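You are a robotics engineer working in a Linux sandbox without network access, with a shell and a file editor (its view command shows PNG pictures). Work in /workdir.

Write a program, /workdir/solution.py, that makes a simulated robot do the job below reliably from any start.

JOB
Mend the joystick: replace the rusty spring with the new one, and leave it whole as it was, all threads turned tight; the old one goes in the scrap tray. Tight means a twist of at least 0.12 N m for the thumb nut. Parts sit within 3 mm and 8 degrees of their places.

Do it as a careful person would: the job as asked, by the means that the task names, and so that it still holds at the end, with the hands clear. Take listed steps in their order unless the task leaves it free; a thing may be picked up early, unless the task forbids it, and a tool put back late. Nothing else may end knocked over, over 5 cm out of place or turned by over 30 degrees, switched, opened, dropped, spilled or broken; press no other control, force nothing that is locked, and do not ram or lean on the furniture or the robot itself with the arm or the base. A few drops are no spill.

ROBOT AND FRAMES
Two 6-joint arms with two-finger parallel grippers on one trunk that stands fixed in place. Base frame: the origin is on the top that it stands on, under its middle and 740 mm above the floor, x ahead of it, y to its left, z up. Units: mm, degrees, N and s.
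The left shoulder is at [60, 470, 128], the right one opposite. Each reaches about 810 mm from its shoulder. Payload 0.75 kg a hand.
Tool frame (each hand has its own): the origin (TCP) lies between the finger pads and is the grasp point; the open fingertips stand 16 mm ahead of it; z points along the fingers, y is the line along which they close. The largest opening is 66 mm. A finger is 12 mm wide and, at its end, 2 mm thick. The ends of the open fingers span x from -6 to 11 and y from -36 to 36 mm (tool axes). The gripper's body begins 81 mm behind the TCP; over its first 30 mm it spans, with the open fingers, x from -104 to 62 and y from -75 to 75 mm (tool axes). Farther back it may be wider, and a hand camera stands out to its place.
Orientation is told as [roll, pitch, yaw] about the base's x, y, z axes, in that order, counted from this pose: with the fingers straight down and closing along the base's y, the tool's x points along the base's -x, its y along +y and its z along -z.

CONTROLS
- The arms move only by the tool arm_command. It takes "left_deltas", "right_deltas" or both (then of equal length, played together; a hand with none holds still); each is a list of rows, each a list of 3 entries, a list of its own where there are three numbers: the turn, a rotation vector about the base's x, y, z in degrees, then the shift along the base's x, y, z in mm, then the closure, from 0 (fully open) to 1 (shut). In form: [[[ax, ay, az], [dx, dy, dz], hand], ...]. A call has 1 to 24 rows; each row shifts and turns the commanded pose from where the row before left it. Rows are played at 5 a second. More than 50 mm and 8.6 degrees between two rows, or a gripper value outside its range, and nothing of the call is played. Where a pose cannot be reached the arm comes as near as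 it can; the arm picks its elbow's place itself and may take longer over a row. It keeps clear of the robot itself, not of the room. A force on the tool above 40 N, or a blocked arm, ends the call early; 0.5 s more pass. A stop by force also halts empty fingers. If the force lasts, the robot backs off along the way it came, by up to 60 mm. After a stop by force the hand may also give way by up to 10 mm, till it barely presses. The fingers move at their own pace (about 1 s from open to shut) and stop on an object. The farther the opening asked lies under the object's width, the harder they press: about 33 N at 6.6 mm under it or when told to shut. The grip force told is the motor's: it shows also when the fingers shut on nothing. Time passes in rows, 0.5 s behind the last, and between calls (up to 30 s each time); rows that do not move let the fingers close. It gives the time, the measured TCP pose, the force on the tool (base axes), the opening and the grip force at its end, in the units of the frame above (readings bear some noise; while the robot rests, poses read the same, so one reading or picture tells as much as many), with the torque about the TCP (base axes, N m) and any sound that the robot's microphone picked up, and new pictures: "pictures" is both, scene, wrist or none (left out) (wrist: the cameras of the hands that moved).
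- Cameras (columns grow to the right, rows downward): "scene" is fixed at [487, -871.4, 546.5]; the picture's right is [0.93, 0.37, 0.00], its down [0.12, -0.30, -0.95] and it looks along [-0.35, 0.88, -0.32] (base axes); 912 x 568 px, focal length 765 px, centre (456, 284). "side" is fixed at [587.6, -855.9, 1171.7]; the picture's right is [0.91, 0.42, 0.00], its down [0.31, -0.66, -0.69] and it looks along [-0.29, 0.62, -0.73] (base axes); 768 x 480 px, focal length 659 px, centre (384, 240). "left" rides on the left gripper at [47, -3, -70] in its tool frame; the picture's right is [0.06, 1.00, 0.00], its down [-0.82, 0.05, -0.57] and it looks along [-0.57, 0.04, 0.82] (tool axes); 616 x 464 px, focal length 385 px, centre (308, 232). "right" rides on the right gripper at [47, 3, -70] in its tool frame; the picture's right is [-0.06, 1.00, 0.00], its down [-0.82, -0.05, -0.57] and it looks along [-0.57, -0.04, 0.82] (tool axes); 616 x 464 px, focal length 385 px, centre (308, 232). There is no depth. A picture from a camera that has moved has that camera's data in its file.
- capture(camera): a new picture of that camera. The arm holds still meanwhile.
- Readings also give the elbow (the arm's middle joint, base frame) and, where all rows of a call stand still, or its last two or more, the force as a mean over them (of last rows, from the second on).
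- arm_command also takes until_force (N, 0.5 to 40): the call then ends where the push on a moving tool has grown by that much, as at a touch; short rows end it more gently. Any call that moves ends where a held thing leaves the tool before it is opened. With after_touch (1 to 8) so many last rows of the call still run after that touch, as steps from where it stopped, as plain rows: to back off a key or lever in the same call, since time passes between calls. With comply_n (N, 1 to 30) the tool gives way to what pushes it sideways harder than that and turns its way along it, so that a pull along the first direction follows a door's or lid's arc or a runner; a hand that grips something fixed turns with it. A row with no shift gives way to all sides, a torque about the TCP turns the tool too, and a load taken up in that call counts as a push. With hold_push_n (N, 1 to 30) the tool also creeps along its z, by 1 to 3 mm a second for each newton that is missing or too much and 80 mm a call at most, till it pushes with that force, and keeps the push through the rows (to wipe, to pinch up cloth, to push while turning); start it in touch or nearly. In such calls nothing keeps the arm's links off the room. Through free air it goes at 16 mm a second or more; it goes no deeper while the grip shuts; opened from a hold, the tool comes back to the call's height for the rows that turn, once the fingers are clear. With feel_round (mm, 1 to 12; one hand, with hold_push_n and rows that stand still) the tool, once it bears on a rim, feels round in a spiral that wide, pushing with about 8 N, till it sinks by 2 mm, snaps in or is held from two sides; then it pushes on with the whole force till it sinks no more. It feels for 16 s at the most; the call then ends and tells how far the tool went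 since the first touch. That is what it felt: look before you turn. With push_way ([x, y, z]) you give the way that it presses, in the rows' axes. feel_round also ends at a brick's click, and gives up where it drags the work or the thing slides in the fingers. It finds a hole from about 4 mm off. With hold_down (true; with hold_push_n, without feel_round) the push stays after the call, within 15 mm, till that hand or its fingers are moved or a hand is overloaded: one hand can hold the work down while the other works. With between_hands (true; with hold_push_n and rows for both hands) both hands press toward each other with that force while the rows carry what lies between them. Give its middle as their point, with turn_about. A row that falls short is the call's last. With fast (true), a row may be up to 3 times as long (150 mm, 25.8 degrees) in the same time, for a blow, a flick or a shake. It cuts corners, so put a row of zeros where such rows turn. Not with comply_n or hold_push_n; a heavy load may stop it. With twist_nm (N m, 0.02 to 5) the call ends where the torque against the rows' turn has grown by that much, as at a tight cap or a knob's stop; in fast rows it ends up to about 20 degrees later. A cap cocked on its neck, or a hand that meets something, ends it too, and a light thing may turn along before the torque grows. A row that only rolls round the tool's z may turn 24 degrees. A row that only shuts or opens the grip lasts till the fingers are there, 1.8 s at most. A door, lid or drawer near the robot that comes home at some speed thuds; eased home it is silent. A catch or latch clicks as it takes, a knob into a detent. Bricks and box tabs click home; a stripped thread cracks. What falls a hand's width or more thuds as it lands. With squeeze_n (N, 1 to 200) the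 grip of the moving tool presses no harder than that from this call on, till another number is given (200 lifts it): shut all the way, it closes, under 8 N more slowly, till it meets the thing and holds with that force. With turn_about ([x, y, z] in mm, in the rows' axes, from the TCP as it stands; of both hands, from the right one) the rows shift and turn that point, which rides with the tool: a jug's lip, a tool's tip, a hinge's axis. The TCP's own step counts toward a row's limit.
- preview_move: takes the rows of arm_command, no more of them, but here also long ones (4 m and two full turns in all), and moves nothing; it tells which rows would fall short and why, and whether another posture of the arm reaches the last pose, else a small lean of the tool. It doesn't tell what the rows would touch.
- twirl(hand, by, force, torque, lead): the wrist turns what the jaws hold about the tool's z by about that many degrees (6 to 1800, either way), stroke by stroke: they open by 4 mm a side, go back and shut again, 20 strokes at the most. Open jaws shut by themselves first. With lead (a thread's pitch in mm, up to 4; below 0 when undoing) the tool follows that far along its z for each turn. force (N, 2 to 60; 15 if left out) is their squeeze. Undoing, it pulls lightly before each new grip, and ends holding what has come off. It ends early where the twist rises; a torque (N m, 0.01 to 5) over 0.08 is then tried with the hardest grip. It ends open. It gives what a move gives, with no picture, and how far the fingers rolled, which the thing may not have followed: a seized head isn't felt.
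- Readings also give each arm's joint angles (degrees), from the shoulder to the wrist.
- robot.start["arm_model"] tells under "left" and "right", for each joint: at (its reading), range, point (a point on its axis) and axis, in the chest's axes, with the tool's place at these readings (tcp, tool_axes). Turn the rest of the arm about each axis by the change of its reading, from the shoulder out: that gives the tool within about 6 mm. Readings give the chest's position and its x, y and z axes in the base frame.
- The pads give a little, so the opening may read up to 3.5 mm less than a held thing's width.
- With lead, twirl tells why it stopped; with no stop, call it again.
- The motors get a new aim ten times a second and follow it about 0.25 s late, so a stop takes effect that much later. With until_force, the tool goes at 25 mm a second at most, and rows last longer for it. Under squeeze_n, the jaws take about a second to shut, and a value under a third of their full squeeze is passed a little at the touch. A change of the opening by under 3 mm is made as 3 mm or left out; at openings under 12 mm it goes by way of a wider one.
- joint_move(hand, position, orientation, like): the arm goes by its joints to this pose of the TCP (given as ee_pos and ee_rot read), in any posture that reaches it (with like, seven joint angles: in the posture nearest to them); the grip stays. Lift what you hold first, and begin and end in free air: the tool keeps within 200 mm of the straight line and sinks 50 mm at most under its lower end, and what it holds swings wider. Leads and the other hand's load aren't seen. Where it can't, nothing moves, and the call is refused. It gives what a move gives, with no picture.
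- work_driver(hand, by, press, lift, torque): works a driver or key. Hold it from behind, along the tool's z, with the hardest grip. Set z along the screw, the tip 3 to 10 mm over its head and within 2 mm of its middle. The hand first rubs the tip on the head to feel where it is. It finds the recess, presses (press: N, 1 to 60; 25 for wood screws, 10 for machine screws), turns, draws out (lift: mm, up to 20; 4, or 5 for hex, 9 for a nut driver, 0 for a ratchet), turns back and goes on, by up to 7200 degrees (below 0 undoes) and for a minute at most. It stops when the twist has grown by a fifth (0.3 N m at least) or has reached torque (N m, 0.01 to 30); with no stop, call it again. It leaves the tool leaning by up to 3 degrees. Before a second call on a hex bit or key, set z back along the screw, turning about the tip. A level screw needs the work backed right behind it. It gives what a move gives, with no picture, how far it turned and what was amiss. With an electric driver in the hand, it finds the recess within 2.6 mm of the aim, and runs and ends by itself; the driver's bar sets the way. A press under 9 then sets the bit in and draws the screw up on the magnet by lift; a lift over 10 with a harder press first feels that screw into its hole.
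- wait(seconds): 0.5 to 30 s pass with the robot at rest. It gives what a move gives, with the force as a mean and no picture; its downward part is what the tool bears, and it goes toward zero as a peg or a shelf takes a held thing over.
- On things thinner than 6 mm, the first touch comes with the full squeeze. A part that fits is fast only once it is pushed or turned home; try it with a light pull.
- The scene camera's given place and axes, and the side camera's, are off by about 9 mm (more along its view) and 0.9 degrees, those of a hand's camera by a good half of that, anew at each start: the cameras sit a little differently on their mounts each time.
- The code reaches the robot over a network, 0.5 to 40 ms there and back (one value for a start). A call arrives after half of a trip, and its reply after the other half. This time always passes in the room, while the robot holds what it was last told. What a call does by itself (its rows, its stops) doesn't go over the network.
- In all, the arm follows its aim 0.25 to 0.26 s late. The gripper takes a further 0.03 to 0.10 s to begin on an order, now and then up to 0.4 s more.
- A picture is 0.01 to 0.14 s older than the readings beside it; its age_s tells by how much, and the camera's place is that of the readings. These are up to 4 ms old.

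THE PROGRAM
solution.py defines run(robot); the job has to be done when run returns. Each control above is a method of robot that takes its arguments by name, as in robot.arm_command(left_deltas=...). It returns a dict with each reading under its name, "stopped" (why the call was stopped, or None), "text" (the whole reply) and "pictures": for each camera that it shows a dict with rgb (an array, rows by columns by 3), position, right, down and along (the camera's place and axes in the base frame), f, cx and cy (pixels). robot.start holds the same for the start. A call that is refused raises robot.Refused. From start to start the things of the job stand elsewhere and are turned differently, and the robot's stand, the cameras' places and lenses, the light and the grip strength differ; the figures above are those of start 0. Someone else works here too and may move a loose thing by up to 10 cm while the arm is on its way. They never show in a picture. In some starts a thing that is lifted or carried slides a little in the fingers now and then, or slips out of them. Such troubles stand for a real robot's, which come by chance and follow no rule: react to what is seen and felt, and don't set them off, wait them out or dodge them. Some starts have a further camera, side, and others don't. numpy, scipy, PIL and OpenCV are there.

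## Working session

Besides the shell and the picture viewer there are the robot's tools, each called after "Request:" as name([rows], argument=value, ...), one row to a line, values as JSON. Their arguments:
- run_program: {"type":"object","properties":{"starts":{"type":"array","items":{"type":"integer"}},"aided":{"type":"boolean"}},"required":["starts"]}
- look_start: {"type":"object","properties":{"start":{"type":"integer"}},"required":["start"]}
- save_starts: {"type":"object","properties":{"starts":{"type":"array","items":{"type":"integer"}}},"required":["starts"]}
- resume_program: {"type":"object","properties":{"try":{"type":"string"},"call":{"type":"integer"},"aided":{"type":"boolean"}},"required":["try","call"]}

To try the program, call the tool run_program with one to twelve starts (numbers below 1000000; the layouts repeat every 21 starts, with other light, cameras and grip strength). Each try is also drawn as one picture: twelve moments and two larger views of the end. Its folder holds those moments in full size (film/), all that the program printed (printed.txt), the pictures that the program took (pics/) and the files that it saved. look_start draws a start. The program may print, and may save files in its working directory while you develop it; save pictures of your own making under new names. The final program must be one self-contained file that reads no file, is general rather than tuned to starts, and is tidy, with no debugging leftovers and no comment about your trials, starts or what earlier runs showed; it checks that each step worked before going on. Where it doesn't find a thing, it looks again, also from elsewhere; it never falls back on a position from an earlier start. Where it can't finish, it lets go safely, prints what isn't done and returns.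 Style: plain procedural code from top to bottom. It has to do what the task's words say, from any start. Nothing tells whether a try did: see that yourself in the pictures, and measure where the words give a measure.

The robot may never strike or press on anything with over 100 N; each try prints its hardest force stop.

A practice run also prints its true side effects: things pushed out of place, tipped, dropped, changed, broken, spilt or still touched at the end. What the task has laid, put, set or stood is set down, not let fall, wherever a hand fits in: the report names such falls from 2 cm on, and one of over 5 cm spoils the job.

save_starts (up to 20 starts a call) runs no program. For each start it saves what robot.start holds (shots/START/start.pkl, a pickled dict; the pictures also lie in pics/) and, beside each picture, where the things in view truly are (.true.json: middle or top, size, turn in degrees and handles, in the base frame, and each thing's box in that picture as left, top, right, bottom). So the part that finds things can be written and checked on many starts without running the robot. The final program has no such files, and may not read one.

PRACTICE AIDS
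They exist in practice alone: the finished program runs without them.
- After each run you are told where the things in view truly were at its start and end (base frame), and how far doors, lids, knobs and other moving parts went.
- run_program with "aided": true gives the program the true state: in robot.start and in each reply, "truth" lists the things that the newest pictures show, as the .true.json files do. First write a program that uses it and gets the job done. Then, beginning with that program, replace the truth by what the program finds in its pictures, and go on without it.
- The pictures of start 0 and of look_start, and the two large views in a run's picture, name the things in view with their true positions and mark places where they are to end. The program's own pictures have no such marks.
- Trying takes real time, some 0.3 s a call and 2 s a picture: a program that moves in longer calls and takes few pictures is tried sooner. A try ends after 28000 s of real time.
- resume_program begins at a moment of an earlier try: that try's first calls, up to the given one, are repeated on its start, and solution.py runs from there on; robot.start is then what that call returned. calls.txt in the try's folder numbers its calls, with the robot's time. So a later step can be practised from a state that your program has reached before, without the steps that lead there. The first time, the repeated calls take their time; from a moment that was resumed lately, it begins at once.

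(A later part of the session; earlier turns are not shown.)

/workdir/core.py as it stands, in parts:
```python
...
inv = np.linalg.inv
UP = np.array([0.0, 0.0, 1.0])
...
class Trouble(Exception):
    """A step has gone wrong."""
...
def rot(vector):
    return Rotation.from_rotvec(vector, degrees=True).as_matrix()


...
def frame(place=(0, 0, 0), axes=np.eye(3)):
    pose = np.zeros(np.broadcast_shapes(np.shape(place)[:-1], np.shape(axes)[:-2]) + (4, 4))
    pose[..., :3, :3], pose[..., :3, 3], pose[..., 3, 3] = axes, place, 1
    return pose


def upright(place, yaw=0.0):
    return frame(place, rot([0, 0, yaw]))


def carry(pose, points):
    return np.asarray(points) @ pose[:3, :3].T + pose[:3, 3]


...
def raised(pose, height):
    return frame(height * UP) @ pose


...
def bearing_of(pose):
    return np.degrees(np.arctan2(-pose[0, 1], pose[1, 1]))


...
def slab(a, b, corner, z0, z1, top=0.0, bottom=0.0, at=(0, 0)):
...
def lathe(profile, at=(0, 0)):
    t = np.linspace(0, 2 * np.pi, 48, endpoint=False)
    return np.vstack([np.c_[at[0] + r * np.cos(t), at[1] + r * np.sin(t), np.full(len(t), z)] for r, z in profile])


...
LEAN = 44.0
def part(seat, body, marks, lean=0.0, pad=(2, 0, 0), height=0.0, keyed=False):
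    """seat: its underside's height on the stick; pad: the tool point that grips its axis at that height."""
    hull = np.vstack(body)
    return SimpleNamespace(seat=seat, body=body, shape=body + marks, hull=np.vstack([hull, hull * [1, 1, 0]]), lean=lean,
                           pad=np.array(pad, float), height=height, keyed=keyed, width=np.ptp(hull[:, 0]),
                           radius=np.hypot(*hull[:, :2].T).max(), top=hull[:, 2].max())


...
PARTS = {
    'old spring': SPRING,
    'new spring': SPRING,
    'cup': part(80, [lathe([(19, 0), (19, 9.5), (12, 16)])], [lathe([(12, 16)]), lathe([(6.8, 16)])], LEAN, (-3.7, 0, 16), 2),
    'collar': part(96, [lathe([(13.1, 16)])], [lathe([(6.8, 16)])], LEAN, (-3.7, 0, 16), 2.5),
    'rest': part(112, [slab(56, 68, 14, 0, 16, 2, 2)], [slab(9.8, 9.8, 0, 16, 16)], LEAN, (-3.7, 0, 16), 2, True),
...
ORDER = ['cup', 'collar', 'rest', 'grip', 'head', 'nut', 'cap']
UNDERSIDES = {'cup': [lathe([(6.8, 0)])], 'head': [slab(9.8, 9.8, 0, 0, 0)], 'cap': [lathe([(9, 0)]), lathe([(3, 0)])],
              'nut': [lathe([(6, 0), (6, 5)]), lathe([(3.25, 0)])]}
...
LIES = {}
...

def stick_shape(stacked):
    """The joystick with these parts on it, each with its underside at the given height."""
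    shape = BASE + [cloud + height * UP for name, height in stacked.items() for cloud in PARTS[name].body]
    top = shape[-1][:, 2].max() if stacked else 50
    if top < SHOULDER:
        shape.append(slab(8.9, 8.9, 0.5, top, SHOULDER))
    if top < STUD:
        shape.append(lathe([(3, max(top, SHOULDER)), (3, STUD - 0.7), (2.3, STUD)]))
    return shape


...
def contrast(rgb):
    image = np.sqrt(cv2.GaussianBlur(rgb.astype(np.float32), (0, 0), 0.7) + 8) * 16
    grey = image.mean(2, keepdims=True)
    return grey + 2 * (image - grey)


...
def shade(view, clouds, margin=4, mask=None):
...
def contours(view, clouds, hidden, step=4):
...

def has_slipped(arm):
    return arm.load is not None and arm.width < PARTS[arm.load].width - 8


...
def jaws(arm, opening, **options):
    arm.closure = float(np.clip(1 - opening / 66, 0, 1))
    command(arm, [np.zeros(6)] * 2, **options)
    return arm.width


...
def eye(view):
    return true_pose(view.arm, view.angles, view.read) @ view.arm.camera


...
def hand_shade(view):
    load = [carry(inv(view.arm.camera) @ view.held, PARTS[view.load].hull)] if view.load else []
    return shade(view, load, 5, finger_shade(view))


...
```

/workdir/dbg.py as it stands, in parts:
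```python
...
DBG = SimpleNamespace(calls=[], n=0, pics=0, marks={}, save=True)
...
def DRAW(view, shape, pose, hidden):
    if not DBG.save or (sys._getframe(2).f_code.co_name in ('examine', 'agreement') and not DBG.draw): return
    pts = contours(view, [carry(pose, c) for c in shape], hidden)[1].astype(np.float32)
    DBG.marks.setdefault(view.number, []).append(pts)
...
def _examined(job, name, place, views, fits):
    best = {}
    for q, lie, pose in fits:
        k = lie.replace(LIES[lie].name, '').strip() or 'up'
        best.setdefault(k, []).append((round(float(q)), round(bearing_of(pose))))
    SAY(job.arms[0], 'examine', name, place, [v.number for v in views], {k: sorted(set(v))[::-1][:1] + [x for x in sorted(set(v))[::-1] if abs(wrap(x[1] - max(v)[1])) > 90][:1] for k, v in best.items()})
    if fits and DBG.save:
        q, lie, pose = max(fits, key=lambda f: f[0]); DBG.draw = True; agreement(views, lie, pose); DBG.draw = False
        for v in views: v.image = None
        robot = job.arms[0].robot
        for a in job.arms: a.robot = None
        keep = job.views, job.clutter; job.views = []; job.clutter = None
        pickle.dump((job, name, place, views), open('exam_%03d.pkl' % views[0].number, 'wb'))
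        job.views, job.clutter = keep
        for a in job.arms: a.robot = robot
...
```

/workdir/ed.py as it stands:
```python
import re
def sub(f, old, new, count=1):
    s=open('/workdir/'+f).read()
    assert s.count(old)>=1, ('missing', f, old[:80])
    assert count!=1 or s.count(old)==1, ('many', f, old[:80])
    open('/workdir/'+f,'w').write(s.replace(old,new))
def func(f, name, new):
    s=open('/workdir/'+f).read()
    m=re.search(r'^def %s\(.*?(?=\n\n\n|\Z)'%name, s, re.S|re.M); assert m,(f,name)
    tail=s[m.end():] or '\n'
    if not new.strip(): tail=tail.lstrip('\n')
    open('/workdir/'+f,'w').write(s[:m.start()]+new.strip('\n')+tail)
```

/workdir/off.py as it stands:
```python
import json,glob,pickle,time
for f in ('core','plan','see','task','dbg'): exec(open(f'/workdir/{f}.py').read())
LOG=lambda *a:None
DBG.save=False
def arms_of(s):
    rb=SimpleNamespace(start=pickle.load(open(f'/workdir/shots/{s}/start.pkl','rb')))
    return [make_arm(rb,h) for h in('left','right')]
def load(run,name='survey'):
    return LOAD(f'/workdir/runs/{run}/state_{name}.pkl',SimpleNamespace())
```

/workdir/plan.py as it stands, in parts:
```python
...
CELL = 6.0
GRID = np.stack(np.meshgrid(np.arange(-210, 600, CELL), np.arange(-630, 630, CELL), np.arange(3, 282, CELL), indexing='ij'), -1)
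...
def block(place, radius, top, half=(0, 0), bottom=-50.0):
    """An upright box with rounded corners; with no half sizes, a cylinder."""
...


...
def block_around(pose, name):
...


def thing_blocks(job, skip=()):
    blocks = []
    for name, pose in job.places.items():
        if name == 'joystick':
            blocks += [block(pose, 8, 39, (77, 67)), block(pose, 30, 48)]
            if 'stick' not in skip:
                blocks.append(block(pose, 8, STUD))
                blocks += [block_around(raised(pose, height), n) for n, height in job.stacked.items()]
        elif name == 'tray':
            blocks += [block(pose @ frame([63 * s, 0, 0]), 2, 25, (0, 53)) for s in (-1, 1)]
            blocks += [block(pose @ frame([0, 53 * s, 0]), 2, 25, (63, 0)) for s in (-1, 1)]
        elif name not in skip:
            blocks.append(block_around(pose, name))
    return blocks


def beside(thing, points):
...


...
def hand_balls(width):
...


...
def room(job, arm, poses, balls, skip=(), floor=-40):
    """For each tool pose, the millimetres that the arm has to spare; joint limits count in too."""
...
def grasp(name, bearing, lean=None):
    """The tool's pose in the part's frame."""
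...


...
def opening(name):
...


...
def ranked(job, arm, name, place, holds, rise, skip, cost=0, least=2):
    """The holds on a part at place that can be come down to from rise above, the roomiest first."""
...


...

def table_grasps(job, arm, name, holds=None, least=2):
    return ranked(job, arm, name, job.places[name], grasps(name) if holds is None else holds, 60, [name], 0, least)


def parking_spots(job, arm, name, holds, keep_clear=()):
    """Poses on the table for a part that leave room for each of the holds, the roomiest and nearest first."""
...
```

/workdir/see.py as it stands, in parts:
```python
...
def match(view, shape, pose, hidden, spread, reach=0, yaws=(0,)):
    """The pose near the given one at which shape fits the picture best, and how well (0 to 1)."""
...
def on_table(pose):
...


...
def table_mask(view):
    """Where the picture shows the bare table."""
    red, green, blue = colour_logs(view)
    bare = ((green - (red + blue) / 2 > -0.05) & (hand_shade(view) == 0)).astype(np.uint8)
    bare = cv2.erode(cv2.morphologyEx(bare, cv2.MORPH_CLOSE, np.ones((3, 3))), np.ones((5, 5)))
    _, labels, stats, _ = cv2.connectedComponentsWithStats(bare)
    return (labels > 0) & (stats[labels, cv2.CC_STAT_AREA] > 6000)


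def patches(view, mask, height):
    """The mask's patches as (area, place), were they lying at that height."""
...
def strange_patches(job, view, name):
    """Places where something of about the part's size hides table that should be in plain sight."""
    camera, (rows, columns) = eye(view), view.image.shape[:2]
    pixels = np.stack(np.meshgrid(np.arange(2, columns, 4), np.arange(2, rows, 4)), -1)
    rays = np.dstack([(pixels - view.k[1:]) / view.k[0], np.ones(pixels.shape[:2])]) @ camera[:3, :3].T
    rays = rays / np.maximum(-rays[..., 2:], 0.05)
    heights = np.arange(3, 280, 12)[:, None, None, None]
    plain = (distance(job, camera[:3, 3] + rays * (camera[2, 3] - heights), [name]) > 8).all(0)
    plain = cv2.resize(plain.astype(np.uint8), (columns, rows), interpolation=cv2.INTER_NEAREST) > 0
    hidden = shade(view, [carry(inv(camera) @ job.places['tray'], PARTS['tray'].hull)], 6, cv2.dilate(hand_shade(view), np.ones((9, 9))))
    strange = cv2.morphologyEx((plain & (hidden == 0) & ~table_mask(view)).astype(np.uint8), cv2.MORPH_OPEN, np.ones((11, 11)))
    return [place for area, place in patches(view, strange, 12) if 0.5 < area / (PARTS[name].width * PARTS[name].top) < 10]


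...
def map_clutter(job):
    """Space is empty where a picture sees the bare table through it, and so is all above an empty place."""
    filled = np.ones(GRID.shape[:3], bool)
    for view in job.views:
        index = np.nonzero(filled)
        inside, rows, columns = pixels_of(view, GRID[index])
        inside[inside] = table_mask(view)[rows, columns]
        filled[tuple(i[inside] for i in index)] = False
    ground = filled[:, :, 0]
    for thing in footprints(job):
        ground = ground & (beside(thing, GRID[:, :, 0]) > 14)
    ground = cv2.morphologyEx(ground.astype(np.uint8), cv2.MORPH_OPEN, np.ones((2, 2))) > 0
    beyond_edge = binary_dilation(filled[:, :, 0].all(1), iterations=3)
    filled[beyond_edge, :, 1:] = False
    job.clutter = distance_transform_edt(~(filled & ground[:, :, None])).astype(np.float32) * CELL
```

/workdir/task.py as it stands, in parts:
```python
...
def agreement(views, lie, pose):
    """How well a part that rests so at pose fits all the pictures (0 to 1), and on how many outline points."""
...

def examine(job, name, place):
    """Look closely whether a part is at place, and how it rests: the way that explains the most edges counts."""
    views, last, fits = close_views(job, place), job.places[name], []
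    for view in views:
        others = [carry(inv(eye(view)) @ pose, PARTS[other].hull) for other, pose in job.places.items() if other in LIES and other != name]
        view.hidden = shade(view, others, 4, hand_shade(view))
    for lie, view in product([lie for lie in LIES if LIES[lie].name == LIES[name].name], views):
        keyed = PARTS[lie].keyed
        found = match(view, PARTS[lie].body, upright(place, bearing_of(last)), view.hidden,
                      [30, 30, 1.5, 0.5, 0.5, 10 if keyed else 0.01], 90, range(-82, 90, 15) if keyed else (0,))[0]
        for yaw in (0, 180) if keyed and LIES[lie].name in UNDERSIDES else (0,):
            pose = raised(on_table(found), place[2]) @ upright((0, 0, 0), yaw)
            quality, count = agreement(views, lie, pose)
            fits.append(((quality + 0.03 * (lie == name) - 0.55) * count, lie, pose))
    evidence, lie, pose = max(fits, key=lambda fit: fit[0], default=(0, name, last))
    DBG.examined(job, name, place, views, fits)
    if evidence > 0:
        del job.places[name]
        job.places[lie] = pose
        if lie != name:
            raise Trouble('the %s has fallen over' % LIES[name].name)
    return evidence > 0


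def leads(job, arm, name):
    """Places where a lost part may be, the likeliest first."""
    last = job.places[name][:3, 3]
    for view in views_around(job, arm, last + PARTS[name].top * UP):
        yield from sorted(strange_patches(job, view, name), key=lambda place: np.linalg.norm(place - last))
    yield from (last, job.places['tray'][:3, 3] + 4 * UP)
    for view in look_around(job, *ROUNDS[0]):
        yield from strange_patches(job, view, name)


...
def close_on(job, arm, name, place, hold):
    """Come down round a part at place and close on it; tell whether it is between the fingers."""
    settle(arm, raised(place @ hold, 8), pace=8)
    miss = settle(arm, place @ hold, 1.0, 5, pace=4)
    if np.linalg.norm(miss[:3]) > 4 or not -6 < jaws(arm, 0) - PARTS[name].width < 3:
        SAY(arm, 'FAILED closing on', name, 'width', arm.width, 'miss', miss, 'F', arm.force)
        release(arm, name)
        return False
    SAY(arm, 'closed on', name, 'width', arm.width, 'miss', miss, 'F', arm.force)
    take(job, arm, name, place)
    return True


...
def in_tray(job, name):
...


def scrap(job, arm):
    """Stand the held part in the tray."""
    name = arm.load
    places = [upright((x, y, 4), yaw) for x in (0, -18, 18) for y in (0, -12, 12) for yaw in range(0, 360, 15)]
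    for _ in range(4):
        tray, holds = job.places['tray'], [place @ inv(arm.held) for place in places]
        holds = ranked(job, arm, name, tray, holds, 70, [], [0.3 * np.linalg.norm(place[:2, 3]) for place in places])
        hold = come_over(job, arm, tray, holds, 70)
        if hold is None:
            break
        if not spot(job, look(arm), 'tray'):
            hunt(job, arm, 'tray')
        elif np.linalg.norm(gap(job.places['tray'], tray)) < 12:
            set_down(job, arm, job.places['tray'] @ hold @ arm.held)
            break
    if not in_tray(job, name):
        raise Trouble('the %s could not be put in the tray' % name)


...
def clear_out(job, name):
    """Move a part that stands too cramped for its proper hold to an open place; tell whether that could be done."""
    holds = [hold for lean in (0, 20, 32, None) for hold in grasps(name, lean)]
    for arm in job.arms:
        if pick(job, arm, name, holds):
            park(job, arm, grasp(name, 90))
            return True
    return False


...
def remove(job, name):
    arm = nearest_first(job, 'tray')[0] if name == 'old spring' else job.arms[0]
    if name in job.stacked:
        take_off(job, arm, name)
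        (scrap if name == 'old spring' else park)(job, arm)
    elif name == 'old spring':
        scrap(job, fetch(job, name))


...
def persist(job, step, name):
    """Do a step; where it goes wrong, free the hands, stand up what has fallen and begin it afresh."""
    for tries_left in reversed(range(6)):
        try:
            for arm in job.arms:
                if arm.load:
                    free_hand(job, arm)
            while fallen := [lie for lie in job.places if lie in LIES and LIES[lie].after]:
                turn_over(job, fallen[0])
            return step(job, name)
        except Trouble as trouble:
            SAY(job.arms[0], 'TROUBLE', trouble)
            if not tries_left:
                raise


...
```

Request:
run_program(starts=[1,9,4], aided=true)

```text
start 1: the program ran to its end; ended at 1826 s after 1263 calls; force stops 0; side effects: fs rusty was dropped, not set down; picture: runs/040_start1/film.png
truly, at the start (base frame, mm): new spring middle [22.0, 248.0, 15.0], turned -38.0 degrees; spring cup middle [150.0, 100.0, 88.0], turned -90.0 degrees; spacer collar middle [150.0, 100.0, 104.0], turned -90.0 degrees; hand rest middle [150.0, 100.0, 120.0], turned -90.0 degrees; rubber grip middle [150.0, 100.0, 158.0], turned -90.0 degrees; stick head middle [148.0, 100.0, 204.0], turned -90.0 degrees; thumb nut middle [150.0, 100.0, 229.0], turned -90.0 degrees; end cap middle [150.0, 100.0, 246.0], turned -90.0 degrees; rusty spring middle [150.0, 100.0, 65.0], turned -90.0 degrees; scrap top [80.0, -200.0, 4.0], turned -90.0 degrees; pliers middle [453.0, -443.0, 8.0], turned -75.0 degrees; joystick leaflet middle [484.0, 341.0, 133.0], turned -96.0 degrees; torch middle [600.0, -400.0, 22.0], turned -100.0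 degrees; joystick base middle [150.0, 100.0, 123.0], turned -90.0 degrees
truly, at the end (base frame, mm): 
drop cap [184.  86. 263.] -> ([239.0, 98.0, 9.0], 'tilt', 90, 'yaw', -159.0) FAILED Trouble('the cap on side 1 could not be picked up') 80
drop nut [241.  76. 189.] -> ([256.0, 85.0, 10.0], 'tilt', 50, 'yaw', 132.0) ok ([256.0, 85.0, 10.0], 'tilt', 50, 'yaw', 132.0) -76 312
drop head [283.  97. 190.] -> ([333.0, 91.0, 22.0], 'tilt', 90, 'yaw', 102.0) FAILED Trouble('the head on side 4 could not be picked up') 132
drop grip [161.  95. 297.] -> ([375.0, 29.0, 16.0], 'tilt', 90, 'yaw', -151.0) ok None -60 130
drop rest [207.   3. 200.] -> None ok None -143 74
drop collar [151. 126. 272.] -> None FAILED Trouble('the collar on side 1 could not be picked up') 134
drop cup [186. 324. 131.] -> None ok None -60 151
drop old spring [  76. -198.  145.] -> None FAILED Trouble('the old spring on side 1 could not be picked up') 95

start 9: the program ran to its end; ended at 2258 s after 1495 calls; force stops 2, the hardest at 43 N; side effects: fs cap on the floor; picture: runs/040_start9/film.png
truly, at the start (base frame, mm): new spring middle [265.0, -185.0, 15.0], turned 167.0 degrees; spring cup middle [150.0, 100.0, 88.0], turned 90.0 degrees; spacer collar middle [150.0, 100.0, 104.0], turned 90.0 degrees; hand rest middle [150.0, 100.0, 120.0], turned 90.0 degrees; rubber grip middle [150.0, 100.0, 158.0], turned 90.0 degrees; stick head middle [152.0, 100.0, 204.0], turned 90.0 degrees; thumb nut middle [150.0, 100.0, 229.0], turned 90.0 degrees; end cap middle [150.0, 100.0, 246.0], turned 90.0 degrees; rusty spring middle [150.0, 100.0, 65.0], turned 90.0 degrees; scrap top [220.0, 400.0, 4.0], turned 90.0 degrees; scrap tray middle [220.0, 400.0, 13.0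], turned 90.0 degrees; joystick base middle [150.0, 100.0, 123.0], turned 90.0 degrees
truly, at the end (base frame, mm): new spring middle [265.0, -185.0, 15.0], turned 167.0 degrees; spring cup middle [-104.0, 179.0, 8.0], turned 69.0 degrees; spacer collar middle [61.0, 14.0, 8.0], turned -126.0 degrees; hand rest middle [-56.0, 297.0, 8.0], turned 73.0 degrees; rubber grip middle [150.0, 52.0, 66.0], turned 79.0 degrees; stick head middle [311.0, 126.0, 16.0], turned 44.0 degrees; thumb nut middle [-2.0, -186.0, 11.0], turned 55.0 degrees; end cap middle [487.0, -605.0, -731.0], turned 91.0 degrees; rusty spring middle [219.0, 400.0, 19.0], turned 175.0 degrees; scrap top [220.0, 400.0, 4.0], turned 90.0 degrees; scrap tray middle [220.0, 400.0, 13.0], turned 90.0 degrees
drop cap [181.  90. 267.] -> ([486.0, -549.0, -731.0], 'tilt', 90, 'yaw', 91.0) ok ([487.0, -605.0, -731.0], 'tilt', 90, 'yaw', 91.0) -160 196
drop nut [205.  86. 247.] -> ([-2.0, -186.0, 11.0], 'tilt', 90, 'yaw', 55.0) ok ([-2.0, -186.0, 11.0], 'tilt', 90, 'yaw', 55.0) -43 246
drop head [313. 109. 111.] -> ([311.0, 126.0, 16.0], 'tilt', 0, 'yaw', 44.0) ok ([311.0, 126.0, 16.0], 'tilt', 0, 'yaw', 44.0) 44 61
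drop grip [154.  53. 252.] -> ([150.0, 52.0, 66.0], 'tilt', 0, 'yaw', 79.0) ok ([150.0, 52.0, 66.0], 'tilt', 0, 'yaw', 79.0) 80 206
drop rest [-35. 282. 179.] -> ([-56.0, 297.0, 8.0], 'tilt', 0, 'yaw', 73.0) ok ([-56.0, 297.0, 8.0], 'tilt', 0, 'yaw', 73.0) 73 60
drop collar [ 37. 179. 300.] -> ([61.0, 14.0, 8.0], 'tilt', 0, 'yaw', -126.0) ok ([61.0, 14.0, 8.0], 'tilt', 0, 'yaw', -126.0) -162 182
drop cup [ 71. 185. 296.] -> ([-122.0, 332.0, 19.0], 'tilt', 90, 'yaw', 178.0) ok ([-104.0, 179.0, 8.0], 'tilt', 0, 'yaw', 69.0) 60 124
drop old spring [250. 261. 148.] -> ([365.0, 304.0, 15.0], 'tilt', 88, 'yaw', 104.0) ok ([219.0, 400.0, 19.0], 'tilt', 180, 'yaw', 175.0) -180 286

start 4: the program ran to its end; ended at 1898 s after 1352 calls; force stops 0; side effects: none; picture: runs/040_start4/film.png
truly, at the start (base frame, mm): new spring middle [36.0, 299.0, 15.0], turned -126.0 degrees; spring cup middle [150.0, 100.0, 88.0], turned -90.0 degrees; spacer collar middle [150.0, 100.0, 104.0], turned -90.0 degrees; hand rest middle [150.0, 100.0, 120.0], turned -90.0 degrees; rubber grip middle [150.0, 100.0, 158.0], turned -90.0 degrees; stick head middle [148.0, 100.0, 204.0], turned -90.0 degrees; thumb nut middle [150.0, 100.0, 229.0], turned -90.0 degrees; end cap middle [150.0, 100.0, 246.0], turned -90.0 degrees; rusty spring middle [150.0, 100.0, 65.0], turned -90.0 degrees; scrap top [80.0, -200.0, 4.0], turned -90.0 degrees; pliers middle [453.0, -443.0, 8.0], turned -75.0 degrees; joystick leaflet middle [387.0, 506.0, 133.0], turned -72.0 degrees; joystick base middle [150.0, 100.0, 123.0], turned -90.0 degrees; torch middle [600.0, -400.0, 22.0], turned -100.0 degrees
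truly, at the end (base frame, mm): 
drop cap [281. 104. 155.] -> ([265.0, 163.0, 9.0], 'tilt', 90, 'yaw', 14.0) FAILED Trouble('the cap on side 1 could not be picked up') 82
drop nut [261.   5.  86.] -> ([180.0, -150.0, 8.0], 'tilt', 180, 'yaw', 132.0) ok ([180.0, -150.0, 8.0], 'tilt', 180, 'yaw', 132.0) -118 307
drop head [140.  15. 219.] -> None FAILED Trouble('the head upside down could not be picked up') 75
drop grip [116. -35.  38.] -> None ok None -140 243
drop rest [187. 253. 234.] -> None ok None -110 69
drop collar [166. 101. 292.] -> None ok None -92 83
drop cup [231.  45. 190.] -> None ok None -120 158
drop old spring [141. -12. 264.] -> None ok None -90 187
```

```bash
cd /workdir && for s in 1 9 4; do echo "--- $s"; grep "examine\|INJECT\|!! stop\|FAILED" runs/040_start$s/log.txt | sed 's/^\[. c[0-9]* v[0-9]* t[0-9]*\]//; s/  */ /g; s/\[ /[/g; s/on side /s/g; s/upside down/ud/g; s/, ([-0-9]*, [-0-9]*)\]/]/g'"; s/[':]//g; s/\[(/(/g; s/)\]/)/g" | cut -c1-170; done
```

```text
--- 1
 INJECT drop cap [183.7 85.7 263.5]
 examine cap [237.6 96.3 0. ] [28, 29, 30] {up (-16, -155), s1 (0, 19), ud (-27, -155)}
 INJECT drop nut [241.1 75.8 189. ]
 examine nut [-37.8 73.4 0. ] [42, 43] {up (-8, -76), s1 (-8, 6), ud (-10, -76)}
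 examine nut [94.8 -63.1 0. ] [48, 49, 50] {up (-34, -76), s1 (-38, -159), ud (-49, -76)}
 examine nut [391. 401.6 0. ] [51, 52] {up (-11, -76), s1 (-7, -81), ud (-12, -76)}
 examine nut [241.1 76.3 0. ] [55, 56, 57] {up (-15, -76), s1 (-20, -26), ud (-22, -76)}
 examine nut [75.7 -199.9 4. ] [58, 59, 60] {up (-16, -76), s1 (-17, 159), ud (-29, -76)}
 examine nut [677.8 -8.1 0. ] [] {}
 examine nut [668.1 139. 0. ] [] {}
 INJECT drop head [282.9 96.6 190.1]
 examine head [331.3 82.9 0. ] [77, 78, 79] {up (-51, 66), s1 (-83, -24), s2 (98, 155), s3 (-13, 158), s4 (138, -24), ud (-50, -114)}
 examine head s4 [345. 482.5 0. ] [86, 87] {up (-48, 88), s1 (-68, 177), s2 (76, 176), s3 (-1, 176), s4 (104, -3), ud (-45, -92)}
 INJECT drop grip [160.5 94.9 297.5]
 examine grip [369.1 34. 0. ] [96, 97, 98] {up (-123, -144), s1 (15, -144), s2 (154, -144)}
 examine grip [332.1 -198.3 -0. ] [103, 104, 105] {up (164, -60), s1 (-88, -1), s2 (-99, -61)}
 INJECT drop rest [207.2 2.5 200. ]
 examine rest [329.5 -27.5 0. ] [110, 111, 112] {up (162, -142), s1 (-134, -143), s2 (-129, -67)}
 INJECT drop collar [150.6 126.1 272.3]
 examine collar [150.1 127.2 0. ] [122, 123, 124] {up (-27, -87), s1 (-11, -88)}
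 examine collar [75.7 -199.9 4. ] [125, 126, 127] {up (-37, -87), s1 (15, -90)}
 INJECT drop cup [185.6 324.4 131. ]
 examine cup [153.3 302.7 0. ] [132, 133, 134] {up (-81, -140), s1 (-59, -21), ud (102, -140)}
 examine cup s1 [166.3 309.5 0. ] [139, 140, 141] {up (-116, -63), s1 (101, -62), ud (-69, -63)}
 examine cup [187.2 305.3 0. ] [146, 147, 148] {up (123, -60), s1 (-68, -165), ud (7, -60)}
 INJECT drop old spring [76.5 -197.6 144.6]
 examine old spring [73.7 -21.4 0. ] [153, 154, 155] {up (-10, -90), s1 (23, 167)}
--- 9
 INJECT drop cap [181.4 89.6 267.5]
 examine cap [-221.7 255.4 0. ] [33, 34, 35] {up (-58, -160), s1 (-73, -62), ud (-94, -160)}
 examine cap [181.4 89.5 0. ] [37, 38, 39] {up (-22, -160), s1 (-24, -167), ud (-38, -160)}
 examine cap [221.5 405.8 4. ] [40, 41, 42] {up (-23, -160), s1 (-28, 89), ud (-45, -160)}
 INJECT drop nut [204.8 85.5 247.5]
 examine nut [205.5 85.4 0. ] [72, 73, 74] {up (-33, -43), s1 (-26, 91), ud (-41, -43)}
 examine nut [221.5 405.8 4. ] [75, 76, 77] {up (-31, -43), s1 (-40, -81), ud (-41, -43)}
 INJECT drop head [313.2 109. 111.3]
 examine head [313.5 124.4 0. ] [94, 95, 96] {up (172, 44), s1 (-129, -49), s2 (-61, -46), s3 (-66, -48), s4 (-52, -46), ud (135, -136)}
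 INJECT drop grip [154.1 53.4 251.9]
 examine grip [-105.8 34.4 0. ] [101, 102] {up (-23, -2), s1 (-19, 118), s2 (-13, 129)}
 examine grip [-201.6 101.5 0. ] [103, 104] {up (-37, 13), s1 (-18, 9), s2 (-19, 13)}
 examine grip [154.7 52.5 0. ] [111, 112, 113] {up (-106, 144), s1 (-22, 4), s2 (-44, 94)}
 examine grip [221.5 405.8 4. ] [114, 115, 116] {up (-145, 0), s1 (-105, 90), s2 (-57, 90)}
 !! stopped in row 5 (left hand) the force on the tool passed its limit at 40 N (the readings are from [] [-322.6 260.3 232.6] [-0.5 0.1 -0.7]
 INJECT drop rest [-34.9 281.8 179.5]
 examine rest [-53.2 296.4 0. ] [133, 134, 135] {up (172, 73), s1 (-146, 73), s2 (-144, 1)}
 INJECT drop collar [37.3 179.3 300.4]
 examine collar [27.7 -122.6 0. ] [141, 142, 143] {up (-25, -162), s1 (-12, 145)}
 examine collar [250. -17.5 0. ] [145, 146, 147] {up (-69, -162), s1 (-45, -112)}
 examine collar [229.5 -90.4 0. ] [149, 150, 151] {up (-46, -162), s1 (-50, 146)}
 examine collar [72.2 17.6 0. ] [153, 154, 155] {up (72, -162), s1 (-2, -153)}
 INJECT drop cup [70.9 184.6 296.3]
 examine cup [-121.3 337.2 0. ] [161, 162, 163] {up (-137, 105), s1 (75, 178), ud (-84, 105)}
 examine cup [-102.5 178.7 -0. ] [168, 169, 170] {up (129, 60), s1 (-82, -100), ud (-21, 60)}
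 INJECT drop old spring [250.4 261.1 147.8]
 examine old spring [360.3 303.7 0. ] [176, 177, 178] {up (-44, -68), s1 (-2, -71)}
 examine old spring [250.3 262.4 0. ] [181, 182, 183] {up (-94, -68), s1 (-25, -91)}
 examine old spring [221.5 405.8 4. ] [184, 185, 186] {up (-113, -68), s1 (-59, -1)}
 !! stopped in row 6 (left hand) the force on the tool passed its limit at 43 N (the readings are from [] [-320.6 250.3 235.6] [0.8 1. -0.3]
 examine old spring [360.4 302.6 0. ] [201, 202, 203] {up (-37, -68), s1 (15, -78)}
 examine old spring [-150.4 230.6 0. ] [208, 209, 210] {up (93, -140), s1 (-10, -62)}
--- 4
 INJECT drop cap [280.8 103.8 155. ]
 examine cap [264.8 163.3 0. ] [28, 29, 30] {up (-4, -148), s1 (3, -165), ud (-29, -148)}
 INJECT drop nut [261.2 5.1 86.2]
 examine nut [599.9 -356.8 0. ] [42, 43] {up (-8, -118), s1 (-9, 172), ud (-6, -118)}
 examine nut [674.8 163.6 0. ] [] {}
 examine nut [152. 221.7 0. ] [48, 49, 50] {up (-28, -118), s1 (-32, 177), ud (-45, -118)}
 examine nut [261.1 5.5 0. ] [51, 52, 53] {up (-24, -118), s1 (-31, 91), ud (-51, -118)}
 examine nut [80.9 -200.8 4. ] [54, 55, 56] {up (-27, -118), s1 (-20, 115), ud (-25, -118)}
 examine nut [680.4 379.7 0. ] [69, 70] {up (-11, -118), s1 (-11, 24), ud (-12, -118)}
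 examine nut [669.2 -174.9 0. ] [] {}
 examine nut [680.6 -24.8 0. ] [] {}
 examine nut [259. 206.6 0. ] [71, 72, 73] {up (-41, -118), s1 (-34, 8), ud (-57, -118)}
 INJECT drop head [140.3 15.5 218.8]
 examine head [114.4 -101.7 0. ] [78, 79, 80] {up (95, -102), s1 (-138, -2), s2 (-58, -12), s3 (-89, 91), s4 (-72, -4), ud (137, 78)}
 INJECT drop grip [115.8 -35.1 38.4]
 examine grip [91.2 -25.5 0. ] [85, 86, 87] {up (-78, -178), s1 (-75, -176), s2 (-102, -176)}
 examine grip [114.1 -42.2 0. ] [89, 90, 91] {up (-113, -145), s1 (-78, -135), s2 (-72, -135)}
 examine grip [80.9 -200.8 4. ] [95, 96, 97] {up (-133, -91), s1 (-93, 180), s2 (-78, -90)}
 examine grip [691.1 47.3 0. ] [] {}
 examine grip [667.5 -175.7 0. ] [] {}
 examine grip [703.1 -340.9 0. ] [] {}
 examine grip [608.4 -376.2 0. ] [110, 111] {up (-20, -150), s1 (-1, -179), s2 (-3, 169)}
 INJECT drop rest [186.9 253.2 233.7]
 examine rest [122. 269. 0.] [116, 117, 118] {up (161, -110), s1 (-125, -20), s2 (-113, 161)}
 INJECT drop collar [166.2 100.6 291.6]
 examine collar [256.9 104.4 0. ] [127, 128, 129] {up (20, -92), s1 (-19, -26)}
 INJECT drop cup [231. 44.5 190.3]
 examine cup [304. 49.1 0. ] [134, 135, 136] {up (-65, -67), s1 (-51, 167), ud (86, -67)}
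 examine cup s1 [349.6 165.4 0. ] [141, 142, 143] {up (-110, -119), s1 (88, -119), ud (-73, -119)}
 examine cup [366.6 163.8 0. ] [148, 149, 150] {up (115, -120), s1 (-57, 95), ud (-11, -120)}
 INJECT drop old spring [141.3 -11.6 264.3]
 examine old spring [298.2 -126.9 0. ] [155, 156, 157] {up (-9, -120), s1 (40, -131)}
 !! stopped in row 7 (right hand) the held thing left the tool; the commanded pose is now the measured [] [304.7 -134.4 44.8] [-2.9 -1.8 -0.9]
 examine old spring s1 [295.7 -126.2 0. ] [160, 161, 162] {up (-11, -129), s1 (41, -133)}
 examine old spring [273.1 -105.6 0. ] [167, 168, 169] {up (127, -120), s1 (-1, -97)}
```

```bash
cd /workdir
cat > tmp/cr.py <<'EOF'
exec(open('/workdir/off.py').read())
def case(run,v,lie):
    job,name,place,views=pickle.load(open(f'/workdir/runs/{run}/exam_{v:03d}.pkl','rb'))
    job.clutter=load(run,'end').clutter
    for x in views: x.image=contrast(x.rgb)
    return job,name,place,views
CASES=[('040_start1',28,0),('040_start1',86,0),('040_start1',125,0),('040_start1',153,0),('040_start4',28,0),('040_start4',78,0)]
def redo(run,v):
    global close_views
    job,name,place,views=case(run,v,0)
    close_views=lambda job,place:views
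    for a in job.arms: a.robot=SimpleNamespace()
    try: examine(job,name,place)
    except Trouble: pass
    return job,[k for k in job.places if k in LIES and LIES[k].name==LIES[name].name][0]
if __name__=='__main__':
  for run,v,_ in CASES:
    job,lie=redo(run,v); P=job.places[lie]; print('==',lie,P[:3,3],round(bearing_of(P)))
    for arm in job.arms:
        for b in (90,270,0,180):
            w=np.ptp(PARTS[lie].hull[:,0 if b%180 else 1]); out=[]
            for lean in (-40,-20,0,20,32,44):
                tools=np.stack([raised(P@grasp(lie,b,lean),h) for h in np.linspace(0,60,5)])
                out.append('%4d/%-4d'%tuple(max(room(job,arm,tools,hand_balls(min(w+p,66)),[lie]).min(),-99) for p in (22,10)))
            print(arm.hand[0],b,round(w),*out)
EOF
python3 tmp/cr.py | grep -v examine
```

```text
== cap on side 1 [235.7  92.4   0. ] 19
l 90 18  -15/-15   -15/-15   -23/-23   -26/-26   -39/-39   -99/-99 
l 270 18  -99/-99   -26/-26   -18/-18   -15/-15   -15/-15   -15/-13 
l 0 16  -26/-26   -29/-29    -7/-5     -3/-3    -23/-23   -26/-26 
l 180 16    1/3     -12/-12   -16/-16   -30/-30   -34/-34   -32/-32 
r 90 18  -15/-15   -15/-15   -99/-99   -99/-99   -99/-99   -99/-99 
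r 270 18  -99/-99   -99/-99   -99/-99   -15/-15   -15/-15   -15/-13 
r 0 16  -26/-26   -25/-25   -99/-99   -99/-99   -99/-99   -99/-99 
r 180 16  -99/-99   -99/-99   -99/-99   -24/-24   -26/-26   -32/-32 
== head on side 4 [341.  482.8   0. ] -3
l 90 51  -12/-12   -20/-20   -14/-14   -14/-14   -12/-12    -4/-4  
l 270 51   -9/-9    -14/-14   -20/-20   -20/-20   -14/-14    -9/-9  
l 0 32  -99/-99   -13/-13   -32/-32   -34/-34   -34/-34   -34/-34 
l 180 32  -34/-34   -34/-34     0/0      34/34    -99/-99   -99/-99 
r 90 51  -99/-99   -99/-99   -99/-99   -99/-99   -99/-99   -99/-99 
r 270 51  -99/-99   -99/-99   -99/-99   -99/-99   -99/-99   -99/-99 
r 0 32  -99/-99   -99/-99   -99/-99   -99/-99   -99/-99   -99/-99 
r 180 32  -99/-99   -99/-99   -99/-99   -99/-99   -99/-99   -99/-99 
== collar on side 1 [  15.7 -204.8    4. ] -90
l 90 26  -99/-99   -99/-99   -99/-99   -99/-99   -99/-99   -99/-99 
l 270 26  -99/-99   -99/-99   -99/-99   -99/-99   -99/-99   -99/-99 
l 0 0   -2/-7    -99/-99   -99/-99   -99/-99   -99/-99   -99/-99 
l 180 0  -99/-99   -99/-99   -99/-99   -99/-99   -48/-48   -32/-32 
r 90 26   -1/-1     -1/-1     -3/-3     -5/-5     -7/-7     -7/-6  
r 270 26   -7/-7     -4/-4     -1/-1     -1/-1     -1/-1      0/0   
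r 0 0   -2/-7     -2/-6     -2/-6     -2/-6    -99/-99   -99/-99 
r 180 0  -99/-99    -2/-6     -2/-6     -9/-9    -24/-24   -32/-32 
== old spring on side 1 [ 67.  -17.4   0. ] 167
l 90 30  -22/-22   -22/-22   -22/-22   -22/-22   -99/-99   -99/-99 
l 270 30  -99/-99   -22/-22   -22/-22   -22/-22   -22/-22   -27/-27 
l 0 29  -17/-17   -14/-14   -32/-32   -31/-31   -34/-34   -32/-32 
l 180 29  -34/-34   -28/-28   -11/-11    -9/-4    -28/-28   -16/-16 
r 90 30  -22/-22   -22/-22   -22/-22   -22/-22   -22/-22   -22/-22 
r 270 30  -22/-22   -22/-22   -22/-22   -22/-22   -22/-22   -99/-99 
r 0 29   -9/-4    -14/-14   -32/-32   -32/-32   -34/-34   -33/-33 
r 180 29  -34/-34   -28/-28   -11/-11    -9/-4     -9/-4     -8/-3  
== cap on side 1 [265.4 162.6   0. ] -165
l 90 18   -8/-6     -4/1      -1/4       1/5       0/3      -1/3   
l 270 18   -1/3       0/5      -2/3      -5/0      -7/-5     -8/-6  
l 0 16   17/17     24/24    -15/-15   -32/-32   -32/-32   -32/-32 
l 180 16  -28/-28    -1/-1     21/22     29/30     29/30     11/11  
r 90 18  -99/-99   -99/-99   -99/-99   -99/-99     0/3      -1/3   
r 270 18   -1/3     -99/-99   -99/-99   -99/-99   -99/-99   -99/-99 
r 0 16  -99/-99   -99/-99   -99/-99   -99/-99   -99/-99   -67/-67 
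r 180 16  -99/-99   -99/-99   -99/-99   -99/-99   -99/-99   -99/-99 
== head upside down [ 119.9 -109.9    0. ] 78
l 90 44  -99/-99   -99/-99   -93/-93    -3/-7     -8/-8    -34/-34 
l 270 44  -25/-25    -2/-6    -99/-99   -99/-99   -99/-99   -99/-99 
l 0 51  -99/-99   -99/-99   -38/-38     1/1     -12/-12   -26/-26 
l 180 51  -22/-22     1/1     -99/-99   -99/-99   -99/-99   -99/-99 
r 90 44   -1/-6     -1/-6     -1/-6     -3/-7     -4/-8     -4/-8  
r 270 44   -3/-8     -2/-6     -1/-6     -1/-6     -1/-6     -2/-6  
r 0 51  -99/-99    16/15     20/18     17/17      2/2     -26/-26 
r 180 51  -72/-72   -69/-69   -56/-56   -21/-21   -60/-60   -99/-99 
```

```bash
cd /workdir && python3 - <<'EOF'
from ed import *
import re
s=open('core.py').read()
a=s.index("UNDERSIDES = {"); b=s.index("def stick_shape")
s=s[:a]+'''UNDERSIDES = {'cup': [lathe([(6.8, 0)])], 'collar': [lathe([(13.1, 0), (14, 1), (14, 15), (13.1, 16)])],
              'head': [slab(9.8, 9.8, 0, 0, 0)], 'nut': [lathe([(6.2, 0), (6.2, 5)]), lathe([(3.25, 0)])],
              'cap': [lathe([(9, 0)]), lathe([(3, 0)])]}
ONE_WAY_UP = ['cup', 'head', 'nut', 'cap']
TIPPED = {'rest': [(90, 0), (90, 90)], 'grip': [(90, 0), (90, 90)], 'nut': [(90, 0), (50, 0)],
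          'head': [(90, 0), (90, 90), (90, 180), (90, 270)]}
LIES = {}


def add_lies(name):
    """Model each way in which a part can come to rest; after is the way that turning it back about its x leads to."""
    whole = PARTS[name]
    body = whole.body + UNDERSIDES.get(name, [])
    ways = [('%s on side %d' % (name, i + 1), *way, name) for i, way in enumerate(TIPPED.get(name, [(90, 0)]))]
    ways += [(name + ' upside down', 180, 0, name + ' on side 1')] * (name in ONE_WAY_UP)
    LIES[name] = SimpleNamespace(name=name, after=None, own=np.eye(4))
    for lie, tilt, spin, after in ways:
        own = frame(axes=rot([-tilt, 0, 0])) @ upright(-whole.top / 2 * UP, spin)
        height = -carry(own, np.vstack(body))[:, 2].min()
        LIES[lie] = SimpleNamespace(name=name, after=after, own=raised(own, height))
        clouds = sorted((carry(LIES[lie].own, cloud) for cloud in body), key=lambda cloud: round(cloud[:, 2].max()))
        PARTS[lie] = part(0, clouds, [], LEAN, (2.4, 0, 14), height, whole.keyed or tilt < 180)


for piece in ['old spring', 'new spring'] + ORDER:
    add_lies(piece)


'''+s[b:]
open('core.py','w').write(s)
func('core.py','has_slipped','''
def width_in(name, hold):
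    return np.ptp(PARTS[name].hull @ hold[:3, 1])


def has_slipped(arm):
    return arm.load is not None and arm.width < width_in(arm.load, inv(arm.held)) - 8
''')
sub('task.py', "not -6 < jaws(arm, 0) - PARTS[name].width < 3", "not -6 < jaws(arm, 0) - width_in(name, hold) < 3")
sub('task.py', "    holds = [hold for lean in (0, 20, 32, None) for hold in grasps(name, lean)]\n",
"""    holds = [grasp(name, bearing, lean) for lean in (-30, 0, 20, 32, LEAN) for bearing in range(0, 360, 90 if PARTS[name].keyed else 10)]
    holds = [hold for hold in holds if width_in(name, hold) < opening(name) - 9]
""")
func('plan.py','grasps','''
def grasps(name):
    return [grasp(name, bearing) for bearing in ((90, 270) if PARTS[name].keyed else range(0, 360, 10))]
''')
sub('plan.py', "blocks += [block(pose, 8, 39, (77, 67)), block(pose, 30, 48)]", "blocks += [block(pose, 8, 30 if 'base top' in skip else 39, (77, 67)), block(pose, 30, 48)]")
func('plan.py','table_grasps','''
def table_grasps(job, arm, name, holds=None, least=2):
    skip = [name] + ['base top'] * bool(job.places[name][2, 3] > 30)
    return ranked(job, arm, name, job.places[name], grasps(name) if holds is None else holds, 60, skip, 0, least)
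''')
sub('see.py', "bare = ((green - (red + blue) / 2 > -0.05) & (hand_shade(view) == 0))", "bare = ((green - (red + blue) / 2 > -0.05) & (red - blue < 0.4) & (hand_shade(view) == 0))")
sub('see.py', """    beyond_edge = binary_dilation(filled[:, :, 0].all(1), iterations=3)
    filled[beyond_edge, :, 1:] = False
    job.clutter = distance_transform_edt(~(filled & ground[:, :, None])).astype(np.float32) * CELL
""", """    beyond_edge = binary_dilation(filled[:, :, 0].all(1), iterations=3)
    filled[beyond_edge, :, 1:] = False
    filled &= ground[:, :, None]
    filled[[0, -1]] = filled[:, [0, -1]] = True
    job.clutter = distance_transform_edt(~filled).astype(np.float32) * CELL
""")
func('task.py', 'agreement', '''
def evidence(views, lie, pose, share):
    """By how many points the outline of a part that rests so at pose meets edges beyond the given share."""
    name, total = LIES[lie].name, 0.0
    features = [carry(LIES[lie].own, cloud) for cloud in PARTS[name].shape + UNDERSIDES.get(name, [])]
    for view in views:
        seen_at = inv(eye(view)) @ pose
        shape = sorted(features, key=lambda cloud: -np.linalg.norm(carry(seen_at, (cloud.min(0) + cloud.max(0)) / 2)))
        count = len(contours(view, [carry(seen_at, cloud) for cloud in shape], view.hidden)[0])
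        total += match(view, shape, pose, view.hidden, [3, 3, 1.5, 0.5, 0.5, 3], 12)[1] * max(count, 30) - share * count
    return total
''')
func('task.py', 'examine', '''
def examine(job, name, place):
    """Look closely whether a part is at place, and how it rests: the way that explains the most edges counts."""
    views, last, fits = close_views(job, place), job.places[name], []
    others = [carry(pose, PARTS[other].hull) for other, pose in job.places.items() if other in LIES and other != name]
    others += [carry(job.places['joystick'], cloud) for cloud in stick_shape(job.stacked)[1:]]
    for view in views:
        view.hidden = shade(view, [carry(inv(eye(view)), cloud) for cloud in others], 4, hand_shade(view))
    for lie, view in product([lie for lie in LIES if LIES[lie].name == LIES[name].name], views):
        keyed = PARTS[lie].keyed
        found = match(view, PARTS[lie].body, upright(place, bearing_of(last)), view.hidden,
                      [30, 30, 1.5, 0.5, 0.5, 10 if keyed else 0.01], 90, range(-82, 90, 15) if keyed else (0,))[0]
        for yaw in (0, 180) if keyed and LIES[lie].name in ONE_WAY_UP else (0,):
            pose = raised(on_table(found), place[2]) @ upright((0, 0, 0), yaw)
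            fits.append((evidence(views, lie, pose, 0.51 if lie == name else 0.53), lie, pose))
    points, lie, pose = max(fits, key=lambda fit: fit[0], default=(0, name, last))
    DBG.examined(job, name, place, views, fits)
    if points < 7:
        return False
    del job.places[name]
    job.places[lie] = pose
    if lie != name:
        raise Trouble('the %s has fallen over' % LIES[name].name)
    return True
''')
sub('dbg.py', "agreement(views, lie, pose)", "evidence(views, lie, pose, 0)")
sub('dbg.py', "('examine', 'agreement')", "('examine', 'evidence')")
sub('task.py', """    yield from (last, job.places['tray'][:3, 3] + 4 * UP)
""", """    yield last + 36 * UP if lies_over(job, 'joystick', last) and last[2] < 30 else last
    yield job.places['tray'][:3, 3] + 4 * UP
""")
sub('task.py', "def leads(job, arm, name):", """def lies_over(job, name, place):
    return beside(block_around(job.places[name], name), place) < 0


def leads(job, arm, name):""")
func('task.py','in_tray','''
def scrapped(job):
    """The old spring's name among the places if it rests in the tray, whichever way up."""
    return [lie for lie, pose in job.places.items() if lie.startswith('old spring') and lies_over(job, 'tray', pose[:3, 3])]
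''')
sub('task.py', "    if not in_tray(job, name):", "    if not scrapped(job):")
sub('task.py', "    elif name == 'old spring':\n", "    elif name == 'old spring' and not scrapped(job):\n")
sub('task.py', "[lie for lie in job.places if lie in LIES and LIES[lie].after]", "[lie for lie in LIES if lie in job.places and LIES[lie].after and lie not in scrapped(job)]")
sub('see.py', "return [place for area, place in patches(view, strange, 12) if 0.5", "return [place for area, place in patches(view, strange, 12) if 0.5")
EOF
python3 lint.py; cat > tmp/re.py <<'EOF'
exec(open('/workdir/tmp/cr.py').read().split("if __name__")[0])
import os
for run in sys.argv[1:]:
    for f in sorted(glob.glob(f'/workdir/runs/{run}/exam_*.pkl')):
        v=int(f[-7:-4]); name=pickle.load(open(f,'rb'))[1]
        if name.split()[0] in ('cap','nut','collar','old'): redo(run,v)
EOF
time python3 tmp/re.py 040_start1 040_start9 040_start4 | sed 's/^\[. c[0-9]* v-*[0-9]* t[0-9]*\]//; s/  */ /g; s/\[ /[/g; s/on side /s/g; s/upside down/ud/g'"; s/[':]//g; s/\[(/(/g; s/)\]/)/g" | cut -c1-170
```

```text
unused local in PIC {'arm'}
undefined in travel {'RNG'}
unused local in run {'RNG'}
unused top ['make_room', 'install', 'seen_whole', 'LOAD'] dup {'travel'}Traceback (most recent call last):
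  File "/workdir/tmp/re.py", line 1, in <module>
    exec(open('/workdir/tmp/cr.py').read().split("if __name__")[0])
  File "<string>", line 1, in <module>
  File "<string>", line 1, in <module>
    from .decoder import JSONDecoder, JSONDecodeError
    import re
  File "/workdir/tmp/re.py", line 1, in <module>
    exec(open('/workdir/tmp/cr.py').read().split("if __name__")[0])
  File "<string>", line 1, in <module>
  File "<string>", line 1, in <module>
    magic_check = re.compile('([*?[])')
AttributeError: module 're' has no attribute 'compile' (consider renaming '/workdir/tmp/re.py' since it has the same name as the standard library module named 're' and prevents importing that standard library module)

real	0m0.042s
user	0m0.036s
sys	0m0.010s
```

```bash
cd /workdir && mv tmp/re.py tmp/redo.py; rm -rf tmp/__pycache__; cat > tmp/fmt.sh <<'EOF'
sed 's/^\[. c[0-9]* v-*[0-9]* t[0-9]*\]//; s/  */ /g; s/\[ /[/g; s/on side /s/g; s/upside down/ud/g'"; s/[':]//g; s/\[(/(/g; s/)\]/)/g" | cut -c1-190
EOF
time python3 tmp/redo.py 040_start1 040_start9 040_start4 | sh tmp/fmt.sh
```

```text
 examine cap [237.6 96.3 0. ] [28, 29, 30] {up (-1, -155), s1 (20, 19), (11, -161), ud (-7, -155)}
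 examine nut [-37.8 73.4 0. ] [42, 43] {up (-1, -76), s1 (1, 6), (-4, -174), s2 (-7, -158), (-16, 22), ud (-3, -76)}
 examine nut [94.8 -63.1 0. ] [48, 49, 50] {up (-35, -76), s1 (-38, 93), (-38, -87), s2 (-32, 171), (-35, -9), ud (-57, -76)}
 examine nut [391. 401.6 0. ] [51, 52] {up (-7, -76), s1 (-4, -86), (-10, 94), s2 (2, -83), (-4, 113), ud (-4, -76)}
 examine nut [241.1 76.3 0. ] [55, 56, 57] {up (-6, -76), s1 (-8, -26), (-11, 154), s2 (32, -39), (-11, 141), ud (-11, -76)}
 examine nut [75.7 -199.9 4. ] [58, 59, 60] {up (-5, -76), s1 (-7, 159), (-8, -21), s2 (-18, -87), (-35, 143), ud (-23, -76)}
 examine collar [150.1 127.2 0. ] [122, 123, 124] {up (-29, -87), s1 (-5, -85)}
 examine collar [75.7 -199.9 4. ] [125, 126, 127] {up (-52, -87), s1 (-43, -156)}
 examine old spring [73.7 -21.4 0. ] [153, 154, 155] {up (-9, -90), s1 (25, 167), (21, -18)}
 examine cap [-221.7 255.4 0. ] [33, 34, 35] {up (-57, -160), s1 (-70, -62), (-73, 118), ud (-85, -160)}
 examine cap [181.4 89.5 0. ] [37, 38, 39] {up (-12, -160), s1 (-19, 179), (-25, -1), ud (-29, -160)}
 examine cap [221.5 405.8 4. ] [40, 41, 42] {up (-17, -160), s1 (-26, 150), (-29, -30), ud (-42, -160)}
 examine nut [205.5 85.4 0. ] [72, 73, 74] {up (-33, -43), s1 (-16, 5), (-18, -175), s2 (-16, 20), (-25, -160), ud (-39, -43)}
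 examine nut [221.5 405.8 4. ] [75, 76, 77] {up (-25, -43), s1 (-32, -79), (-37, 101), s2 (-34, 2), (-48, 160), ud (-39, -43)}
 examine collar [27.7 -122.6 0. ] [141, 142, 143] {up (-59, -162), s1 (-30, -151)}
 examine collar [250. -17.5 0. ] [145, 146, 147] {up (-96, -162), s1 (-57, 178), (-96, -87)}
 examine collar [229.5 -90.4 0. ] [149, 150, 151] {up (-53, -162), s1 (-42, -88), (-83, 161)}
 examine collar [72.2 17.6 0. ] [153, 154, 155] {up (87, -162), s1 (-25, -151)}
 examine old spring [360.3 303.7 0. ] [176, 177, 178] {up (-41, -68), s1 (0, -71)}
 examine old spring [250.3 262.4 0. ] [181, 182, 183] {up (-88, -68), s1 (-22, -91), (-59, 0)}
 examine old spring [221.5 405.8 4. ] [184, 185, 186] {up (-109, -68), s1 (-55, -1)}
 examine old spring [360.4 302.6 0. ] [201, 202, 203] {up (-35, -68), s1 (20, -78)}
 examine old spring [-150.4 230.6 0. ] [208, 209, 210] {up (97, -140), s1 (-9, -62), (-15, -168)}
 examine cap [264.8 163.3 0. ] [28, 29, 30] {up (-3, -148), s1 (6, -165), (4, 11), ud (-26, -148)}
 examine nut [599.9 -356.8 0. ] [42, 43] {up (-3, -118), s1 (-2, 132), (-3, -48), s2 (0, -97), (-6, 83), ud (-1, -118)}
 examine nut [152. 221.7 0. ] [48, 49, 50] {up (-21, -118), s1 (-24, 82), (-28, -109), s2 (-27, -19), (-29, 161), ud (-35, -118)}
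 examine nut [261.1 5.5 0. ] [51, 52, 53] {up (-27, -118), s1 (-28, 178), (-28, -89), s2 (-30, 86), (-34, -35), ud (-49, -118)}
 examine nut [80.9 -200.8 4. ] [54, 55, 56] {up (-19, -118), s1 (-29, 70), (-35, 174), s2 (-21, -35), (-22, 145), ud (-11, -118)}
 examine nut [680.4 379.7 0. ] [69, 70] {up (-6, -118), s1 (-5, 24), (-5, -124), s2 (-6, -96), (-14, 84), ud (-4, -118)}
 examine nut [259. 206.6 0. ] [71, 72, 73] {up (-38, -118), s1 (-37, 86), (-40, -94), s2 (-40, 158), (-44, -94), ud (-55, -118)}
 examine collar [256.9 104.4 0. ] [127, 128, 129] {up (57, -92), s1 (-15, -44), (-32, -156)}
 examine old spring [298.2 -126.9 0. ] [155, 156, 157] {up (-6, -120), s1 (43, -131)}
 examine old spring s1 [295.7 -126.2 0. ] [160, 161, 162] {up (-5, -129), s1 (42, -133)}
 examine old spring [273.1 -105.6 0. ] [167, 168, 169] {up (131, -120), s1 (-2, -97)}
real	3m32.975s
user	3m31.621s
sys	0m1.459s
```

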